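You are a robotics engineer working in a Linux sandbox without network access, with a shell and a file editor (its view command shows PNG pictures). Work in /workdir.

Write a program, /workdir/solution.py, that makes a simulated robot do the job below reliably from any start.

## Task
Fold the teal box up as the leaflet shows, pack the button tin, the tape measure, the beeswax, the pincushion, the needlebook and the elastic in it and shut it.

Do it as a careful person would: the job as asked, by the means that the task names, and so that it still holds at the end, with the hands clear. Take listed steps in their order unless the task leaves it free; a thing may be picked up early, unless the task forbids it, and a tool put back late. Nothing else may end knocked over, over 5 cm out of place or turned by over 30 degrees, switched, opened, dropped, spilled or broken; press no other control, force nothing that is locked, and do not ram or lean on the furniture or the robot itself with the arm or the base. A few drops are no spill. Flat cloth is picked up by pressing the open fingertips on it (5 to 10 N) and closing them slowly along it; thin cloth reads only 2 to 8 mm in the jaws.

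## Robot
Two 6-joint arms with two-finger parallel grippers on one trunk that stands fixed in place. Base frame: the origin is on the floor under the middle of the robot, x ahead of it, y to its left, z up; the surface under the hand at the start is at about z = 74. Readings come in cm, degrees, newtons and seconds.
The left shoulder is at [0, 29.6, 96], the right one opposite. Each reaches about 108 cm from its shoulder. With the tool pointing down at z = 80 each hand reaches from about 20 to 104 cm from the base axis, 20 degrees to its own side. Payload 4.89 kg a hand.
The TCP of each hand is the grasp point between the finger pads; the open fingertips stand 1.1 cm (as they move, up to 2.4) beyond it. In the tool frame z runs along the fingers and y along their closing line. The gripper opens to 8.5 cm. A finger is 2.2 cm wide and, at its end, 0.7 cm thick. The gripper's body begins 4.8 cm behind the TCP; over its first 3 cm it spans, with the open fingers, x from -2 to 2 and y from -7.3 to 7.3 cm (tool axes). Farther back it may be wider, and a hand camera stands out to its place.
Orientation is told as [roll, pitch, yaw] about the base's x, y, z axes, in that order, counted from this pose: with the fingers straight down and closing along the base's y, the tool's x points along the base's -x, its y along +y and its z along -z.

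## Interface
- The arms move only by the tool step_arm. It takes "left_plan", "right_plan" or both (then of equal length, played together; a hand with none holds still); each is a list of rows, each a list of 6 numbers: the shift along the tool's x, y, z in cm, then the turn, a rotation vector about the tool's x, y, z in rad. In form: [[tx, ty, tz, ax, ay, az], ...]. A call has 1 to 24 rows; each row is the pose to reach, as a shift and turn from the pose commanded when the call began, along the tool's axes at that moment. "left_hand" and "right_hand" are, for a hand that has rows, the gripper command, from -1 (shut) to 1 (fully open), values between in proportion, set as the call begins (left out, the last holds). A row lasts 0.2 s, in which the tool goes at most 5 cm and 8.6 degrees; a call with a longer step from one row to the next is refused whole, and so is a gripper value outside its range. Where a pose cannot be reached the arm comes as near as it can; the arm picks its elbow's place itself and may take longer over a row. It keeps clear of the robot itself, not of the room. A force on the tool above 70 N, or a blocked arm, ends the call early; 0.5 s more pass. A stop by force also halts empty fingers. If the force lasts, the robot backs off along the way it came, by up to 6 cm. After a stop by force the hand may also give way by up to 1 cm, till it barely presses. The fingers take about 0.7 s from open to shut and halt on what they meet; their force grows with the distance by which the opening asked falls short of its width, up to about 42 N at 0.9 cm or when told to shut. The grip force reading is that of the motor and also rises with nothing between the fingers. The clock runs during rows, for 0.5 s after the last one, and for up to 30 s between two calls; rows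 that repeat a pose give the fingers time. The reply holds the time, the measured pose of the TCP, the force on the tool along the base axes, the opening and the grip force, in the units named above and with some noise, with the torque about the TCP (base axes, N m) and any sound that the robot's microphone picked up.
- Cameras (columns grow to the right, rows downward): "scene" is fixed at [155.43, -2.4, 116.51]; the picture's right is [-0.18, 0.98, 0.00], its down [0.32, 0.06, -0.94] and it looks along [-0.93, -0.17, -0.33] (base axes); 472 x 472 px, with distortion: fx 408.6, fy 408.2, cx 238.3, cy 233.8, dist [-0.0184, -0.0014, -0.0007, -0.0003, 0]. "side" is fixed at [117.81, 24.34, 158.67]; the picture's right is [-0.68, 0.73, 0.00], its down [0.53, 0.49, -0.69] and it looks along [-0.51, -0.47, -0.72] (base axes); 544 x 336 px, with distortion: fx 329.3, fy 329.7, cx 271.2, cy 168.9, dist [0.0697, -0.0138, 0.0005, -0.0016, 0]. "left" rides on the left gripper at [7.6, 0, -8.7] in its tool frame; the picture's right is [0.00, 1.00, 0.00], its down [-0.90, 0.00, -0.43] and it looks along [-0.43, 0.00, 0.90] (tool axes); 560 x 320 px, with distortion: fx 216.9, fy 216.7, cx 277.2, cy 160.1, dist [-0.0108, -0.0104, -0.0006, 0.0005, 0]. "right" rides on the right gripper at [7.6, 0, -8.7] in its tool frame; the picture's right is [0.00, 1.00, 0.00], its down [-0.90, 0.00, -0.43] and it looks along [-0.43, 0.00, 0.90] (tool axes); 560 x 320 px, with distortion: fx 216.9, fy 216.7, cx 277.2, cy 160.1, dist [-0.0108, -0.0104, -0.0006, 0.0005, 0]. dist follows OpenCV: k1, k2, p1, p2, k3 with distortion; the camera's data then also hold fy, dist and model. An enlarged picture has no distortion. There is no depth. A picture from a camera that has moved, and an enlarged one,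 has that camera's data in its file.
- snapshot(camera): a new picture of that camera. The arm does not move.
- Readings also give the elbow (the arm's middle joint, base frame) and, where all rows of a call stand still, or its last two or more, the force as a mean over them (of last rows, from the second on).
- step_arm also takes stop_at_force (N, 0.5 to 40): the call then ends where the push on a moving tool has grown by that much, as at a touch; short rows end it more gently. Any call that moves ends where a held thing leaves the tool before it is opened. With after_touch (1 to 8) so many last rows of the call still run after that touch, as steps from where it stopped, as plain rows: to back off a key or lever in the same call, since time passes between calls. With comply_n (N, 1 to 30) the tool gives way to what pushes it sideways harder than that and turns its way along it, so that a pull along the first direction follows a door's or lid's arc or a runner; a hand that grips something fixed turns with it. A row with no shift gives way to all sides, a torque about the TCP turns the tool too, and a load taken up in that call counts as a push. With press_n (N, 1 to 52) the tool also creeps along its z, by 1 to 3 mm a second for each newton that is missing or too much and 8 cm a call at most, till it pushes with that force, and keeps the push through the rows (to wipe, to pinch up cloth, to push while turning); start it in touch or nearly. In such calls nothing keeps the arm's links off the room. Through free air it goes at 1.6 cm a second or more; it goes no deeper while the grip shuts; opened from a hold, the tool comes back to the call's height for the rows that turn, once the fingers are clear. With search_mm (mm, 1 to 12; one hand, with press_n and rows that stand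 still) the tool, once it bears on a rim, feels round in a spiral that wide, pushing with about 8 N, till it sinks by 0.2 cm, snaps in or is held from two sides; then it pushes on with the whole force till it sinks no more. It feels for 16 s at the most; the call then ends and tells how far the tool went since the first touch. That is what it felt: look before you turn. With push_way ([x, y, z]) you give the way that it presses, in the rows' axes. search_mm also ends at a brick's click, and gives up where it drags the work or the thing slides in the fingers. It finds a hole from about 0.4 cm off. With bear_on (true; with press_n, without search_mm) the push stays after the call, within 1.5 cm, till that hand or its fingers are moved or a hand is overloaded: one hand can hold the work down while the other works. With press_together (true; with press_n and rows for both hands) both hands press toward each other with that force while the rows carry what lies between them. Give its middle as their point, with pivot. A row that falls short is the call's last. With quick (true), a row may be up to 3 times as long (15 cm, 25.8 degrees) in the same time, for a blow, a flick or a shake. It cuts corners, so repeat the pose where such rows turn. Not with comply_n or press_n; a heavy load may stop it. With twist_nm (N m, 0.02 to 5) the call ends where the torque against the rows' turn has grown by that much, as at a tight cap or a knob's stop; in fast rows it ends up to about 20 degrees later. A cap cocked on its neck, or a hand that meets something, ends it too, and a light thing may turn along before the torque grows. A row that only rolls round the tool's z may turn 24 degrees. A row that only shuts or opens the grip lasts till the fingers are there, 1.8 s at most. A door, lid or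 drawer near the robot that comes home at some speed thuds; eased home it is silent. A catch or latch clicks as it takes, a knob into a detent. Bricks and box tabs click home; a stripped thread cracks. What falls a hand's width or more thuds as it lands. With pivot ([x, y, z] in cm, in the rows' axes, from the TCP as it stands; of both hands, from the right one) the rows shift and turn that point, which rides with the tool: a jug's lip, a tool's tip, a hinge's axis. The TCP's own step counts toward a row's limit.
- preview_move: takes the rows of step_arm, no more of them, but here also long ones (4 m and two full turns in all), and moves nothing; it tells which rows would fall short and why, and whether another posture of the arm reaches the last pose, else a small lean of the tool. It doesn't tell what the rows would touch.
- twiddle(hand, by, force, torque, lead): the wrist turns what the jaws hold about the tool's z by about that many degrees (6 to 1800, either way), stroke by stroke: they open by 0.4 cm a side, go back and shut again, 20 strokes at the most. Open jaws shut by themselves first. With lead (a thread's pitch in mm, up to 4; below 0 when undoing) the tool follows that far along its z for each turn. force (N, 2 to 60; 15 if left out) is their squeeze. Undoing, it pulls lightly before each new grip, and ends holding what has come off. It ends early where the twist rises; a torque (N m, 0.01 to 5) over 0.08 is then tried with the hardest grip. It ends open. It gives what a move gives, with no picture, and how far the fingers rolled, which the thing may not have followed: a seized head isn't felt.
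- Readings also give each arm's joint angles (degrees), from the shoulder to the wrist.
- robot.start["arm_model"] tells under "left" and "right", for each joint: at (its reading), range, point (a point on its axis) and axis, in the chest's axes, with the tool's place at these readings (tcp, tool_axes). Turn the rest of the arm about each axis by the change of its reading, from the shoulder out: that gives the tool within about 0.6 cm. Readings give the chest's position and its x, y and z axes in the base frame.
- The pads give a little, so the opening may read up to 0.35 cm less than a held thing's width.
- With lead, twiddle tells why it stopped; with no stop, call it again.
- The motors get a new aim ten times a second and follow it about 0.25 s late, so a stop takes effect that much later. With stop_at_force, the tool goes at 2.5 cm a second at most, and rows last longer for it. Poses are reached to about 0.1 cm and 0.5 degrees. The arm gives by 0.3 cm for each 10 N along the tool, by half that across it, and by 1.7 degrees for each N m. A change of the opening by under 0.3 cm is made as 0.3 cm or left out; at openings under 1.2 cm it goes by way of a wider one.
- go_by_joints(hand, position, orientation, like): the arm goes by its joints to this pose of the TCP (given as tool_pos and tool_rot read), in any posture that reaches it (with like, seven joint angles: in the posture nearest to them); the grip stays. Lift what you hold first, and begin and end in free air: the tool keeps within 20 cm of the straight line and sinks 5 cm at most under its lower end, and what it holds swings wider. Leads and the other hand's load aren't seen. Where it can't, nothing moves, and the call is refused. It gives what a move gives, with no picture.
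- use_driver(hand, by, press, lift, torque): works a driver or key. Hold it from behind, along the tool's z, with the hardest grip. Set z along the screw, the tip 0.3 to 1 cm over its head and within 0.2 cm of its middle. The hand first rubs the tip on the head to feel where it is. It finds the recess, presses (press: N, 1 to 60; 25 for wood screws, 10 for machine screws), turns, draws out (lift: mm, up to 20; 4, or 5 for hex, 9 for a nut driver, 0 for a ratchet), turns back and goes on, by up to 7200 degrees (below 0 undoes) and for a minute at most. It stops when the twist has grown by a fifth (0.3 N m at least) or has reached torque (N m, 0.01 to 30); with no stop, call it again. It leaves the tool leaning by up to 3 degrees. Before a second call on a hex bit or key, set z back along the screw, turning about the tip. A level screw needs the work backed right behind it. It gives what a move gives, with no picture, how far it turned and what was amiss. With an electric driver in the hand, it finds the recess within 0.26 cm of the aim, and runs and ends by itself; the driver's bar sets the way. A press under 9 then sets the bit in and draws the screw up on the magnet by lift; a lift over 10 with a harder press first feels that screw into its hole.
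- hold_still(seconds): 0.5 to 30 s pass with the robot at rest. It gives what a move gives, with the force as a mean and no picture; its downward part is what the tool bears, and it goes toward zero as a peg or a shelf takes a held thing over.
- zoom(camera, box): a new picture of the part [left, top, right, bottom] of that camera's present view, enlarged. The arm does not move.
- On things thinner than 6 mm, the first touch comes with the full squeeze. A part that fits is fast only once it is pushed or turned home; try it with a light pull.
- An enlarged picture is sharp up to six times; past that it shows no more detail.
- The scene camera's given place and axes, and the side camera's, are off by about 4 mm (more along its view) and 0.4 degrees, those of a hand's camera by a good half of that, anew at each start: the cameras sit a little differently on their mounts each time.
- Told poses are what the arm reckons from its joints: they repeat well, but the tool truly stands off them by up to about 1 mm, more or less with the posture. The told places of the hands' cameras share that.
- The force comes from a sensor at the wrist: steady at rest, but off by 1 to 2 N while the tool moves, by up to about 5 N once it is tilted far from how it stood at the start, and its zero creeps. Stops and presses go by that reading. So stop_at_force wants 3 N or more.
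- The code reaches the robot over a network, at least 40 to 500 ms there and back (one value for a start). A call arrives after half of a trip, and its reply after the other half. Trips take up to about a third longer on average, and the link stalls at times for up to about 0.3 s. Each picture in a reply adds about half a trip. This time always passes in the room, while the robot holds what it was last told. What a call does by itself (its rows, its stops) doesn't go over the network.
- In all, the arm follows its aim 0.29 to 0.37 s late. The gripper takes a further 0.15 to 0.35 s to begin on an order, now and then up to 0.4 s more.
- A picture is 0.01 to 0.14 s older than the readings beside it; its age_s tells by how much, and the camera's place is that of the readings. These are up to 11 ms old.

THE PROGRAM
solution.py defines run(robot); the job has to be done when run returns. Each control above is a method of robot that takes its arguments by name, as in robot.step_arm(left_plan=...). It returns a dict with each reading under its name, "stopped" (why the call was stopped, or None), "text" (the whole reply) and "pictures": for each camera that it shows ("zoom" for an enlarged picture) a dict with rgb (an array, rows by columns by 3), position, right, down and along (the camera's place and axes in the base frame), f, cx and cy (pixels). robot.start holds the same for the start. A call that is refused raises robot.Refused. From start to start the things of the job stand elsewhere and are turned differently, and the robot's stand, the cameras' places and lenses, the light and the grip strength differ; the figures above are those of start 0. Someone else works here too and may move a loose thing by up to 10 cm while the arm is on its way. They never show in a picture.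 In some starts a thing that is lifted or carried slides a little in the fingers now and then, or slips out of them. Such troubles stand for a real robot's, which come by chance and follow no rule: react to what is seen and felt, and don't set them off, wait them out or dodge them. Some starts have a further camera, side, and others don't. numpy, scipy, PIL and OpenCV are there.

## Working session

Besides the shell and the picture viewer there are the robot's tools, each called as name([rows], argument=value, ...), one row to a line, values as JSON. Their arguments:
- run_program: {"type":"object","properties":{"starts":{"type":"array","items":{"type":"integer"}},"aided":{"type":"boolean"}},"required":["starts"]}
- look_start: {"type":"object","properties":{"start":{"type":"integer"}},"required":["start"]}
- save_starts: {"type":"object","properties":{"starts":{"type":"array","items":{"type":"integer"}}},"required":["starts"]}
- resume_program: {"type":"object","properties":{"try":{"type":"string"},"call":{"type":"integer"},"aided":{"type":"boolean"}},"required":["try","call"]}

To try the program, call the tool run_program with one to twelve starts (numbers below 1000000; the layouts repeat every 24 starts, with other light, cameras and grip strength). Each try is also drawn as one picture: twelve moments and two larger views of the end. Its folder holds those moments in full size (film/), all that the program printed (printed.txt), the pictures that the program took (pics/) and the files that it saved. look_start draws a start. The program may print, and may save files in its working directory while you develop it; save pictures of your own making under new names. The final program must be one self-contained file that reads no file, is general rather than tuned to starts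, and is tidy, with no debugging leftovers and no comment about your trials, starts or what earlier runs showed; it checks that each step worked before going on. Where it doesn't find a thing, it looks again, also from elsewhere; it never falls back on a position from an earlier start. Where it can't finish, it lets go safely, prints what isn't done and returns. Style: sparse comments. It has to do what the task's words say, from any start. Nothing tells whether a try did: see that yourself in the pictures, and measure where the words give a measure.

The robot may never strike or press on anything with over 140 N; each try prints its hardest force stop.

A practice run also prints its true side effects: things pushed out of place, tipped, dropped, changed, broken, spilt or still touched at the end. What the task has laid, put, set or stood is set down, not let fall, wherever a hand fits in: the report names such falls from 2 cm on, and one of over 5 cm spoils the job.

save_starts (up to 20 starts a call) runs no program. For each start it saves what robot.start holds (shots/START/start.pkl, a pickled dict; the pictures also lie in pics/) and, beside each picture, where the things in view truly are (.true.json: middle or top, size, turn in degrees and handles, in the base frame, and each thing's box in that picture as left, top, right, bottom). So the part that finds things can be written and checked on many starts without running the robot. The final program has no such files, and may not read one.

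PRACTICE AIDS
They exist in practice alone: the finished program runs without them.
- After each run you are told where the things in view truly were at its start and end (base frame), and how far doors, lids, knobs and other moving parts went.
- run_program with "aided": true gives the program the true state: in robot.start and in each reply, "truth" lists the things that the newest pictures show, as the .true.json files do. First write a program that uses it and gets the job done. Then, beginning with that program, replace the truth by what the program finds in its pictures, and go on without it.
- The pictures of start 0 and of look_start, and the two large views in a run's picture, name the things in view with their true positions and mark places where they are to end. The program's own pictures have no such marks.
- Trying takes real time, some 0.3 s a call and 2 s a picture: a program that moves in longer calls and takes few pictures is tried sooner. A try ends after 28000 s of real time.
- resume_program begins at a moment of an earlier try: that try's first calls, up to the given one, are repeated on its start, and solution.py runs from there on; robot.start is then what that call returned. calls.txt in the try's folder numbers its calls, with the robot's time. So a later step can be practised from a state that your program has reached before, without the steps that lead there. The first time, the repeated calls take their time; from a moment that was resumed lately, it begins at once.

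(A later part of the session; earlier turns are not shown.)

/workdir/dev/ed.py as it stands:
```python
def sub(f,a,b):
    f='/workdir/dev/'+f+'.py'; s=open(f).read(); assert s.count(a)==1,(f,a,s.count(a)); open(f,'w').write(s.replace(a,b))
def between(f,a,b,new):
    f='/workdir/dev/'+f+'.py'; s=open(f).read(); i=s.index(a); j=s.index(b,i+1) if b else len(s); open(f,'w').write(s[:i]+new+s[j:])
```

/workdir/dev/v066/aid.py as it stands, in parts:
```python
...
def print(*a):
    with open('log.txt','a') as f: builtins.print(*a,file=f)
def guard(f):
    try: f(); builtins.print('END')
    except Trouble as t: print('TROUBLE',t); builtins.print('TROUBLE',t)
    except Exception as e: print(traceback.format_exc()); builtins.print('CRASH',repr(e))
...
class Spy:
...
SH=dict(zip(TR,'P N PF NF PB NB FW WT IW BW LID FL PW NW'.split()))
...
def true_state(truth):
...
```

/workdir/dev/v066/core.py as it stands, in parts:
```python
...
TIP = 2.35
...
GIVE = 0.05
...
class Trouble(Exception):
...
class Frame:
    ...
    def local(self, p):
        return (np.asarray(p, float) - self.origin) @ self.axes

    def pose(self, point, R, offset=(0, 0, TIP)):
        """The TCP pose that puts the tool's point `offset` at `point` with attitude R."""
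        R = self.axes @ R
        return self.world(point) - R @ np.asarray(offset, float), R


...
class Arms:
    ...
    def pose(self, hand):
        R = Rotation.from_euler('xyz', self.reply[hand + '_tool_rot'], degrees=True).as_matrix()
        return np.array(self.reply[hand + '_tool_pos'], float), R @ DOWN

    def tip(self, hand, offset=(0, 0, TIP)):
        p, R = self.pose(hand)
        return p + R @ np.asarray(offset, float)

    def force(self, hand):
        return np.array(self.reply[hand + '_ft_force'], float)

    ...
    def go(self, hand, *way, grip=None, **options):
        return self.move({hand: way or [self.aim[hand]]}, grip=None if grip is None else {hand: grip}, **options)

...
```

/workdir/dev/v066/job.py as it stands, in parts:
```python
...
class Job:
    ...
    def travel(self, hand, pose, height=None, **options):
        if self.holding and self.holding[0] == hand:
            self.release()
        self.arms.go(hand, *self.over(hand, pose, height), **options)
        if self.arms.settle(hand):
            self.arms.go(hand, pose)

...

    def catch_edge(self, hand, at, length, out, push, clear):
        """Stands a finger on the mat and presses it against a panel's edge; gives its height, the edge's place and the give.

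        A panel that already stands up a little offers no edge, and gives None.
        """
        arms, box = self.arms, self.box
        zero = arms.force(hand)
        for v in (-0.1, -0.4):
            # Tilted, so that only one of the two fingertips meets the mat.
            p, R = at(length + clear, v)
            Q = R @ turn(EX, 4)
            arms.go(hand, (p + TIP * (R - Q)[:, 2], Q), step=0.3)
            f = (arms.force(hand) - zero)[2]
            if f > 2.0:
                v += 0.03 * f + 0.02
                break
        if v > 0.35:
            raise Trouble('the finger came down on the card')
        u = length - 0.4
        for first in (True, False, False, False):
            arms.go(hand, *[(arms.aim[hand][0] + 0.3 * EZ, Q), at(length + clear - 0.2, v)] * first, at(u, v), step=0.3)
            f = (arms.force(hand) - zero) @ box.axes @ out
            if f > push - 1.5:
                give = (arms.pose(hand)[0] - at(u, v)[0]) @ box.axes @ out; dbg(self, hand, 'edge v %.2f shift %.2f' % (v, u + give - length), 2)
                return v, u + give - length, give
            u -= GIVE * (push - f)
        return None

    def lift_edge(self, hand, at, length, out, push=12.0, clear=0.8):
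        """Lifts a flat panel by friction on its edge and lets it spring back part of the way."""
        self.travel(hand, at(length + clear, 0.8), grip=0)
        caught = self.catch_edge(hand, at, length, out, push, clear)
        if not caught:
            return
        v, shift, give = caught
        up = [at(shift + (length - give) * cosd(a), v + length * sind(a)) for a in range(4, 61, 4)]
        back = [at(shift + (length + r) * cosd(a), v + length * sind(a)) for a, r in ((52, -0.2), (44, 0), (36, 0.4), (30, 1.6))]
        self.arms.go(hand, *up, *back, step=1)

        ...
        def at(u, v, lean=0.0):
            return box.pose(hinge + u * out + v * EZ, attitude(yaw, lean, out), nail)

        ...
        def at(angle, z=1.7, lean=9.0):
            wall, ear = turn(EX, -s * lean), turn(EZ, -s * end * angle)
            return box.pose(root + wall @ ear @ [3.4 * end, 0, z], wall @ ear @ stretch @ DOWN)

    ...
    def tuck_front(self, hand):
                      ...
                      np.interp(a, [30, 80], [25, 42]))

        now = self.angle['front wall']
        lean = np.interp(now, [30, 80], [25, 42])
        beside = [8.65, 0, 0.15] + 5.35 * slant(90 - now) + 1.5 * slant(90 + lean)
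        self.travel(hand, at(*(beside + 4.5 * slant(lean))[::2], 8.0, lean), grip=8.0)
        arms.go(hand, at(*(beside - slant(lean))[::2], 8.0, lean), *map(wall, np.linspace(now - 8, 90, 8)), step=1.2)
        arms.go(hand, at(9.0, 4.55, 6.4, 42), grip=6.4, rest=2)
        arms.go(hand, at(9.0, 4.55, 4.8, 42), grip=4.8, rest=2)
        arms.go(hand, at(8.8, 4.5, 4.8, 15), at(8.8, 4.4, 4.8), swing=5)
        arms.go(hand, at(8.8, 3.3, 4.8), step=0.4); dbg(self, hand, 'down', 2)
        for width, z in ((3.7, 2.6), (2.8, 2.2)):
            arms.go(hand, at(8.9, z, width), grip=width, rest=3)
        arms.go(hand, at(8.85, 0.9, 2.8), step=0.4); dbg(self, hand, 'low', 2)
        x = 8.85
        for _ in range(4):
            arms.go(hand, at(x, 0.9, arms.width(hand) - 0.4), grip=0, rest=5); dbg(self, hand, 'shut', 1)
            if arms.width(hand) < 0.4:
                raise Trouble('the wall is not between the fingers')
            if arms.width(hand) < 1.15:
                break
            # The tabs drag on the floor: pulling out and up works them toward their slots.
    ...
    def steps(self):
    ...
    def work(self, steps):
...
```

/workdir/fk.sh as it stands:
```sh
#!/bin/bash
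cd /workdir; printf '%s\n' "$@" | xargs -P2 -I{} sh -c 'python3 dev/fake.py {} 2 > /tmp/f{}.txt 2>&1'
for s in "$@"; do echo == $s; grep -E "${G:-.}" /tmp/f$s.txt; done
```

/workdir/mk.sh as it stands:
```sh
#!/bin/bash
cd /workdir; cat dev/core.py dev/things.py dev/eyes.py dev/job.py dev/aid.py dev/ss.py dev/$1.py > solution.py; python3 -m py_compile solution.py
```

```bash
cd /workdir; for d in runs/067_*; do echo == $d; grep -v 'click' $d/log.txt | sed 's/ERR.*//' | cut -c1-170; done
```

```text
== runs/067_start2409
15 l height 74.07 seen 73.94 [-16.8   4.4   0.5] F [-0. -1.  2.] w 0.0 H-0
25 t47  0.00 [39.5 -9.2] -2.6  
34 t66  0.00 [39.3 -8.7] -0.5  
    40 l aim [ 0.  16.4 -0.1] tip [-0.11 16.4  -0.04] F [-1.  -0.1 -0.2] H 33
    41 l aim [ 0.  16.4 -0.4] tip [-0.12 16.42 -0.4 ] F [ 0.  -0.6 -0.4] H 32
    42 l aim [ 0.  15.2 -0.4] tip [-0.06 15.91 -0.5 ] F [-1.4 18.8  0.2] H 32
48 t104  0.01 [39.3 -8.7] -0.3 P=89 
    56 r aim [ -0.  -16.4  -0.1] tip [ -0.07 -16.38   0.11] F [-2.1 -1.1  4.4] H 32
    57 r aim [ -0.   -15.2    0.05] tip [ -0.07 -15.52   0.12] F [-3.7 -9.5  2.4] H 32
    58 r aim [ -0.   -15.08   0.05] tip [ -0.06 -15.46   0.08] F [ -2.5 -13.    1.9] H 32
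64 t148  0.02 [39.1 -8.8] -0.8 PF=0(-27) PB=-30(-27) N=92(89) 
84 t206  0.01 [39.1 -8.7] -0.7 PF=0(-27) NF=91 NB=93(90) 
110 t277  0.00 [39.1 -8.5] -0.0 PF=90 PB=90 N=88 NB=89 
120 t302  0.00 [39.3 -5.7] -0.6 PF=86 
130 t329  0.01 [39.3 -5.9] -0.8 FW=32 
140 t353  0.00 [39.3 -8.5] 0.5  
151 t387  0.01 [39.3 -8.5] 0.3 FW=53 WT=76 IW=0(24) 
161 r shut [7.1 0.1 0.8] F [11.  1.  4.] w 4.76 H43
163 r pulled [7.2 0.2 1.2] F [-14.   1.  -0.] w 4.73 H42
166 r shut [7.6 0.  0.7] F [ 9. -0.  4.] w 5.31 H42
168 r pulled [8.2 0.1 1.1] F [ -2.   1. -12.] w 5.19 H45
171 r shut [ 8.  -0.   0.6] F [ 7. -1.  3.] w 5.68 H45
173 r pulled [ 8.8 -0.   1.2] F [-1. -2. -7.] w 5.37 H45
176 r shut [8.6 0.  0.5] F [ 4. -2.  2.] w 5.92 H45
178 r pulled [9.5 0.  1.1] F [-1.  1. -7.] w 5.39 H44
roll the front wall over the ears: the tabs did not reach their slots
187 t480  0.03 [39.2 -8.3] 0.3 FW=64 WT=75(39) IW=0(61) 
 ! 199 stopped in row 4 (right hand): the held thing left the tool']
 ! 201 stopped in row 4 (right hand): the held thing left the tool']
203 r shut [ 8.4 -0.1  1.2] F [20. -2.  1.] w 0.96 H44
204 r pushed [ 8.4 -0.1  1.1] F [-3. -5. 15.] w 0.96 H43
208 t529  0.00 [39.  -8.3] 0.0 FW=88 WT=90(73) IW=90(106) 
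210 r seat [8.3 0.  5.7] F [-4. -1. 23.] w 0.0 H42
213 t543  0.00 [39.1 -8.5] -0.4 WT=90(85) N=92 
226 t572  0.00 [39.1 -8.2] -0.0 TIP=26 BW=0(25) PF=90 
    228 r aim [-20.7 -14.9  -0.1] tip [-20.69 -14.98   0.1 ] F [-1.1  0.2  2.7] H 32
    229 r aim [-20.7 -13.7   0. ] tip [-20.69 -14.21   0.12] F [ -2.  -13.4   1.1] H 32
    z 74.07 (np.float64(0.0010000000000000009), np.float64(0.07136486814649246), np.float64(0.4713648681464922)) [('left lid wing', [-22.0, -9.3, 0.23], 0.0), ('lid', [-1
236 t599  0.00 [39.  -8.3] -0.2 BW=0(25) NW=100 
    243 l aim [-20.7  14.9  -0.1] tip [-20.69  14.85  -0.12] F [-0.7 -0.9  0.1] H 31
    244 l aim [-20.7  14.9  -0.4] tip [-20.7   14.85  -0.38] F [-0.4 -0.5  0.2] H 31
    245 l aim [-20.7  13.7  -0.4] tip [-20.7   14.46  -0.51] F [ 0.8 22.   1.4] H 30
251 t640  0.00 [39.1 -8.5] -0.1 BW=0(25) PW=99 
    253 l aim [-36.   -0.   -0.1] tip [-36.     0.02   0.1 ] F [-1.2  0.9  9.2] H 31
    254 l aim [-34.8  -0.    0.2] tip [-35.     0.02   0.09] F [-5.9 -1.7  0.4] H 31
    255 l aim [-34.49  -0.     0.2 ] tip [-34.93   0.02   0.1 ] F [-11.6  -2.3   1.1] H 31
260 t667  0.00 [39.2 -8.4] -0.0 BW=0(25) FL=48 
The box is folded, packed and shut.
== runs/067_start2412
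15 l height 74.11 seen 74.20 [-16.8   4.5   0.3] F [ 0. -0.  1.] w 0.0 H0
26 t43  0.00 [ 38.9 -10. ] -4.6  
35 t61  0.00 [38.7 -8.7] -0.8  
    41 l aim [ 0.  16.4 -0.1] tip [-0.08 16.4  -0.02] F [-0.2 -0.4 -0.3] H 32
    42 l aim [ 0.  16.4 -0.4] tip [-0.11 16.38 -0.32] F [-0.3 -0.6 -0.2] H 32
    43 l aim [-0.  15.2 -0.4] tip [-0.06 15.73 -0.4 ] F [ 0.3 13.2  0.5] H 33
49 t97  0.00 [38.7 -8.9] -0.9 P=24(15) 
    51 l aim [ 0.  16.4 -0.1] tip [ 0.09 16.4  -0.1 ] F [0.1 0.1 0.5] H 32
    52 l aim [ 0.  16.4 -0.4] tip [ 0.04 16.4  -0.33] F [0.2 0.1 0. ] H 32
    53 l aim [ 0.  15.2 -0.4] tip [ 0.05 15.78 -0.35] F [-0.3 18.   3.6] H 32
59 t126  0.01 [38.7 -9. ] -1.0 P=93 
    67 r aim [ -0.  -16.4  -0.1] tip [ -0.05 -16.39   0.02] F [-0.7 -0.2 -1. ] H 31
    68 r aim [ -0.  -16.4  -0.4] tip [ -0.01 -16.34   0.01] F [-2.  -1.8  7.5] H 30
    69 r aim [  0.   -15.2   -0.16] tip [ -0.03 -15.48  -0.01] F [-1.4 -8.1  2. ] H 31
    70 r aim [  0.   -15.01  -0.16] tip [ -0.03 -15.44  -0.01] F [ -2.6 -11.4   2.4] H 31
76 t168  0.02 [38.6 -8.9] -1.3 PF=0(-37) PB=-38 N=88 
96 t220  0.00 [38.7 -9. ] -1.4 PF=0(-37) NF=88 NB=90 
122 t290  0.00 [38.6 -8.8] -0.7 P=88 PF=90 PB=90 
132 t314  0.00 [38.8 -5.8] -0.9  
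142 t340  0.00 [38.8 -5.9] -0.7 FW=32 
152 t364  0.00 [38.7 -8.5] 0.0  
164 t398  0.00 [38.7 -8.5] 0.0 FW=49 WT=81 IW=0(25) P=91 
 ! 172 stopped in row 3 (right hand): the held thing left the tool']
 ! 174 stopped in row 4 (right hand): the held thing left the tool']
176 r shut [7.8 0.  1. ] F [4. 0. 2.] w 2.29 H42
178 r pulled [8.5 0.2 1.1] F [-17.   2.  -6.] w 1.44 H42
181 r shut [ 8.7 -0.   0.9] F [2. 1. 1.] w 0.95 H43
182 r pushed [ 8.7 -0.   0.9] F [-4. -0. 11.] w 0.95 H42
186 t445  0.00 [39.  -8.5] 1.2 FW=89 WT=90(79) IW=90(100) 
188 r seat [8.4 0.  5.6] F [-4. -2. 21.] w 0.0 H42
191 t459  0.00 [39.  -8.5] 0.6 WT=90(84) IW=90(95) 
204 t485  0.00 [38.6 -8.4] 0.9 TIP=25 BW=0(24) 
    206 r aim [-20.7 -14.9  -0.1] tip [-20.6  -14.87   0.04] F [-0.6  0.5  6.2] H 31
    207 r aim [-20.7  -13.7    0.11] tip [-20.63 -14.13   0.05] F [ -0.2 -13.4   1.7] H 32
    z 74.11 (np.float64(0.10599999999999996), np.float64(-0.008103778001606443), np.float64(0.3918962219983933)) [('left lid wing', [-22.09, -9.26, 0.19], 0.1), ('lid', [
214 t511  0.00 [38.6 -8.3] 0.8 BW=0(24) NW=100 
    221 l aim [-20.7  14.9  -0.1] tip [-20.69  14.9    0.03] F [ 0.   0.4 -0.3] H 33
    222 l aim [-20.7  14.9  -0.4] tip [-20.71  14.92  -0.35] F [-0.5  0.1 -0.3] H 33
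    223 l aim [-20.7  13.7  -0.4] tip [-20.68  14.44  -0.38] F [ 1.5 21.3  0.1] H 33
229 t549  0.00 [38.6 -8.4] 1.1 BW=0(24) PW=96 
    231 l aim [-36.   -0.   -0.1] tip [-35.95   0.05   0.07] F [-1.1 -0.3  4.5] H 33
    232 l aim [-34.8   -0.     0.06] tip [-34.89  -0.02   0.28] F [-3.8  0.2  5.4] H 32
    233 l aim [-34.39  -0.     0.06] tip [-34.46  -0.04   0.36] F [-5.1  0.2  7.2] H 32
    234 l aim [-34.04  -0.     0.06] tip [-34.11  -0.04   0.34] F [-5.6 -0.2  8.1] H 32
    235 l aim [-33.72   0.     0.06] tip [-33.83  -0.04   0.33] F [-5.  -0.2  7.1] H 33
239 t572  0.00 [38.6 -8.4] 1.1 BW=0(24) 
    241 l aim [-36.    0.   -0.1] tip [-35.93   0.07   0.08] F [0.1 0.4 3.6] H 32
    242 l aim [-34.8   -0.     0.03] tip [-35.14  -0.01   0.09] F [-10.4  -1.8   1.3] H 33
    243 l aim [-34.72   0.     0.03] tip [-35.12  -0.01   0.1 ] F [-11.9  -2.1   1.2] H 32
248 t596  0.00 [38.6 -8.4] 1.1 BW=0(24) FL=55 
The box is folded, packed and shut.
== runs/067_start6
15 l height 74.06 seen 74.09 [-17.1   4.4   0.4] F [-0. -1.  2.] w 0.0 H0
26 t44  0.00 [38.9 -9.4] 3.2  
35 t62  0.00 [38.9 -8.5] 0.8  
    41 l aim [-0.  16.4 -0.1] tip [-0.01 16.44 -0.08] F [-0.6 -0.6 -0.3] H 32
    42 l aim [-0.  16.4 -0.4] tip [-0.03 16.37 -0.34] F [ 0.1 -0.   0.1] H 32
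    43 l aim [-0.  15.2 -0.4] tip [ 0.01 15.78 -0.39] F [ 0.1 16.4  0.9] H 32
49 t97  0.03 [38.9 -8.4] 1.4 P=89 
    57 r aim [ -0.  -16.4  -0.1] tip [ -0.08 -16.42   0.15] F [-2.  -1.2  5.4] H 31
    58 r aim [  0.   -15.2    0.08] tip [ -0.   -15.7    0.17] F [  2.  -14.8   0.1] H 32
64 t138  0.02 [38.9 -8.6] 0.7 PF=0(-22) PB=-24 N=89 
84 t191  0.00 [38.9 -8.7] 0.9 PF=0(-22) NF=91 NB=89 
110 t260  0.00 [38.8 -8.7] 0.9 PF=93(90) PB=89 
121 t284  0.00 [39.  -5.5] 0.3  
132 t310  0.00 [38.9 -5.6] 0.2 FW=32 
142 t333  0.00 [38.9 -8.4] 1.1 PF=88 
153 t366  0.00 [38.9 -8.6] 0.6 FW=52 WT=77 IW=0(24) 
 ! 162 stopped in row 3 (right hand): the held thing left the tool']
164 r shut [7.9 0.  1.2] F [8. 1. 4.] w 2.18 H44
166 r pulled [8.6 0.1 1.2] F [-15.   3.  -6.] w 1.41 H42
169 r shut [8.8 0.  0.9] F [ 2. -0.  0.] w 0.96 H43
170 r pushed [8.8 0.  0.9] F [-4. -1.  8.] w 0.93 H43
174 t412  0.00 [39.1 -8.6] 1.3 FW=88 WT=90(78) IW=90(101) 
176 r seat [8.3 0.  5.7] F [-5. -3. 24.] w 0.0 H42
179 t425  0.00 [39.1 -8.7] 0.8 WT=90(85) 
192 t452  0.00 [38.8 -8.6] 0.9 TIP=25 BW=0(24) 
    194 r aim [-20.7 -14.9  -0.1] tip [-20.69 -14.92   0.12] F [-4.4 -1.7  7.4] H 31
    195 r aim [-20.7  -13.7    0.14] tip [-20.65 -14.14   0.16] F [ -1.  -13.4   0.1] H 32
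    z 74.06 (np.float64(0.14199999999999996), np.float64(0.015016646973025516), np.float64(0.4150166469730251)) [('left lid wing', [-21.97, -9.18, 0.24], 0.1), ('lid', [-
202 t478  0.00 [38.7 -8.5] 1.0 BW=0(24) NW=100 
    209 l aim [-20.7  14.9  -0.1] tip [-20.62  14.91  -0.01] F [ 0.3 -0.4  0.1] H 32
    210 l aim [-20.7  14.9  -0.4] tip [-20.64  14.93  -0.37] F [-0.3  0.   0.2] H 34
    211 l aim [-20.7  13.7  -0.4] tip [-20.67  14.23  -0.41] F [ 0.6 15.5  0.2] H 33
217 t516  0.02 [38.9 -8.5] 1.2 BW=0(24) PW=99 
    219 l aim [-36.    0.   -0.1] tip [-35.99   0.06   0.07] F [0.1 0.6 2.4] H 34
    220 l aim [-34.8   -0.    -0.01] tip [-35.14   0.07   0.06] F [-9.6 -0.1  0.6] H 33
    221 l aim [-34.68   0.    -0.01] tip [-35.12   0.07   0.06] F [-11.9  -0.3   1.1] H 33
226 t541  0.01 [38.9 -8.5] 1.0 BW=0(24) FL=51 
The box is folded, packed and shut.
== runs/067_start8
15 l height 74.10 seen 73.93 [-16.9   4.4   0.6] F [ 1. -0.  2.] w 0.0 H-0
25 t43  0.00 [37.1 -9.6] -0.6  
34 t61  0.00 [36.2 -8.4] 0.0  
    40 l aim [-0.  16.4 -0.1] tip [-0.12 16.42 -0.09] F [-0.1 -0.2 -0.2] H 33
    41 l aim [-0.  16.4 -0.4] tip [-0.1  16.42 -0.42] F [ 0.2 -0.3 -0.3] H 33
    42 l aim [ 0.  15.2 -0.4] tip [-0.02 15.93 -0.46] F [-0.3 19.   0.5] H 32
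48 t97  0.02 [36.2 -8.4] 0.4 P=89 
    56 r aim [  0.  -16.4  -0.1] tip [  0.01 -16.41   0.07] F [-1.7 -0.7  3.8] H 32
    57 r aim [ -0.   -15.2    0.03] tip [  0.05 -15.49   0.06] F [-0.8 -9.7  1.5] H 32
    58 r aim [ -0.   -15.09   0.03] tip [  0.05 -15.46   0.06] F [ -0.5 -11.1   1.6] H 32
64 t138  0.01 [36.2 -8.6] -0.3 PF=0(-28) PB=-31(-27) N=89 
84 t195  0.00 [36.2 -8.6] -0.2 PF=0(-28) NF=93 NB=90 
110 t262  0.00 [36.2 -8.3] 0.2 PF=87 PB=89 
120 t284  0.00 [36.2 -5.7] -0.4  
130 t310  0.00 [36.1 -5.7] -0.5 FW=32 
141 t335  0.00 [36.3 -8.5] 0.9  
152 t366  0.00 [36.4 -8.7] 0.5 FW=51 WT=78 IW=0(23) 
 ! 161 stopped in row 3 (right hand): the held thing left the tool']
 ! 163 stopped in row 4 (right hand): the held thing left the tool']
165 r shut [7.8 0.1 1.1] F [5. 0. 4.] w 2.27 H43
167 r pulled [8.5 0.1 1.1] F [-15.   2.  -8.] w 1.44 H41
170 r shut [ 8.7 -0.   1. ] F [ 3. -1. -0.] w 0.96 H44
171 r pushed [ 8.7 -0.   1. ] F [-3. -1. 10.] w 0.96 H44
175 t416  0.00 [36.7 -8.7] 1.3 FW=90 WT=90(78) IW=130(101) 
177 r seat [ 8.3 -0.   5.6] F [-4. -3. 22.] w 0.0 H43
180 t429  0.00 [36.6 -8.9] 0.7 WT=90(84) IW=130(95) NF=84 
193 t458  0.00 [36.3 -8.9] 0.7 TIP=25 IW=90 BW=0(24) NF=90 
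    195 r aim [-20.7 -14.9  -0.1] tip [-20.57 -14.97   0.08] F [-1.  -0.4  5.8] H 31
    196 r aim [-20.7  -13.7    0.09] tip [-20.62 -14.15   0.09] F [  0.  -10.3   0.3] H 31
    197 r aim [-20.7  -13.61   0.09] tip [-20.62 -14.14   0.09] F [  0.3 -11.7   0.4] H 31
    z 74.10 (np.float64(0.09399999999999997), np.float64(0.0030777951892435595), np.float64(0.48807844845693027)) [('left lid wing', [-21.94, -9.13, 0.2], 0.0), ('lid', [
204 t484  0.00 [36.3 -9. ] 0.3 BW=0(24) NW=100 
    211 l aim [-20.7  14.9  -0.1] tip [-20.62  14.89  -0.04] F [ 0.2 -0.3  0.1] H 33
    212 l aim [-20.7  14.9  -0.4] tip [-20.6   14.87  -0.32] F [-0.2 -0.1  0.4] H 32
    213 l aim [-20.7  13.7  -0.4] tip [-20.65  14.25  -0.44] F [ 0.1 16.9  0.5] H 32
219 t522  0.00 [36.3 -8.8] 0.8 BW=0(24) PW=99 
    221 l aim [-36.    0.   -0.1] tip [-35.97   0.03   0.08] F [0.  1.9 3.9] H 33
    222 l aim [-34.8    0.     0.04] tip [-35.09   0.03   0.08] F [-8.8  1.2  0.7] H 33
    223 l aim [-34.64   0.     0.04] tip [-35.07   0.04   0.08] F [-11.2  -0.4   1.1] H 33
228 t547  0.00 [36.4 -8.8] 0.9 BW=0(24) FL=50 
The box is folded, packed and shut.
```

```bash
cd /workdir; python3 - <<'P'
import sys; sys.path.insert(0,'dev')
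from ed import *
between('job',"    def catch_edge(","        if not caught:",'''    def catch_edge(self, hand, at, length, out, push=15.0):
        """Slides a finger along the mat against a panel's edge; gives its height, the edge's place and the arm's give.

        A panel that already stands up a little offers no edge, and gives None.
        """
        arms, box, lean = self.arms, self.box, -4
        self.travel(hand, at(length + 0.8, 0.8, lean), grip=0)
        zero = arms.force(hand)
        for v in (-0.1, -0.4):
            # The lean keeps all but the fingertip's leading edge off the mat.
            arms.go(hand, at(length + 0.8, v, lean), step=0.3)
            f = (arms.force(hand) - zero)[2]
            if f > 2.0:
                v += 0.03 * (f - 2.5)
                break
        if v > 0.3:
            raise Trouble('the finger came down on the card')
        u = length - 0.5
        for _ in range(4):
            arms.go(hand, at(length + 0.8, v, lean) if u == length - 0.5 else arms.aim[hand], at(u, v, lean), step=0.3)
            f = (arms.force(hand) - zero) @ box.axes @ out
            if f > push - 1.5:
                give = (arms.pose(hand)[0] - at(u, v, lean)[0]) @ box.axes @ out; dbg(self, hand, 'edge v %.2f shift %.2f' % (v, u + give - length), 2)
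                return v, u + give - length, give
            u -= GIVE * (push - f)
        return None

    def lift_edge(self, hand, at, length, out):
        """Lifts a flat panel by friction on its edge and lets it spring back part of the way."""
        caught = self.catch_edge(hand, at, length, out)
''')
sub('job',"""            arms.go(hand, at(length + 0.8, v, lean) if u == length - 0.5 else arms.aim[hand], at(u, v, lean), step=0.3)
""","""            arms.go(hand, at(u, v, lean), step=0.3)
""")
sub('job',"""        arms.go(hand, at(9.0, 4.55, 4.8, 42), grip=4.8, rest=2)
        arms.go(hand, at(8.8, 4.5, 4.8, 15), at(8.8, 4.4, 4.8), swing=5)
        arms.go(hand, at(8.8, 3.3, 4.8), step=0.4); dbg(self, hand, 'down', 2)
        for width, z in ((3.7, 2.6), (2.8, 2.2)):
            arms.go(hand, at(8.9, z, width), grip=width, rest=3)
""","""        arms.go(hand, at(9.0, 4.55, 4.2, 42), grip=4.2, rest=2)
        arms.go(hand, at(8.8, 4.5, 4.2, 15), at(8.8, 4.4, 4.2), swing=5)
        arms.go(hand, at(8.8, 3.3, 4.2), step=0.4); dbg(self, hand, 'down', 2)
        for width, z in ((3.5, 2.7), (2.8, 2.2)):
            arms.go(hand, at(8.9, z, width), grip=width, rest=3); dbg(self, hand, 'narrow', 2)
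            if arms.width(hand) > width + 0.6:
                raise Trouble('the inner wall got from under the finger')
""")
P
cat > dev/x10.py <<'P'
def tr(job,*ks):
    a=true_state(job.arms.robot.last.get('truth') or [])[1]; return ' '.join('%s=%.0f'%(SH[k],v) for k,v in a.items() if SH[k] in ks)
_ce=Job.catch_edge
def ce(job,hand,at,length,out):
    a=job.arms; go=a.go; b=job.box; L=[]
    def logged(h,*w,**k):
        r=go(h,*w,**k); L.append((b.local(a.aim[h][0]+TIP*a.aim[h][1][:,2]),b.local(a.tip(h)),a.force(h)@b.axes)); return r
    a.go=logged
    try: r=_ce(job,hand,at,length,out)
    finally: del a.go
    z=[l for l in L if l[0][2]>0.6][-1][2]
    print('  ',a.robot.n,hand[0],length,' | '.join('z%.2f/%.2f u%.2f F%.0f/%.0f'%(p[2],t[2],t@out,(f-z)@out,(f-z)[2]) for p,t,f in L if p[2]<0.6),'' if r else 'NONE')
    return r
Job.catch_edge=ce
_le=Job.lift_edge
def le(job,hand,*a):
    _le(job,hand,*a); print('      lifted',tr(job,*(('PW','NW','FL') if 'floor' in job.eyes.loose else ('P','N'))))
Job.lift_edge=le
_dbg=dbg
def dbg(job,hand,tag,level=0):
    if tag in('down','narrow','low','shut','pushed'): _dbg(job,hand,tag+' '+tr(job,'FW','WT','IW'))
def run(robot):
    job=Job(Spy(robot)); st=job.steps(); job.recover=lambda:1/0
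    guard(lambda:job.work(st[:10]))
P
G='Trying|Not done|NOREACH|TROUBLE|time|Error' ./fk.sh 6 17; ./mk.sh x10
```

```text
== 6
time 663 calls 252
== 17
time 674 calls 256
```

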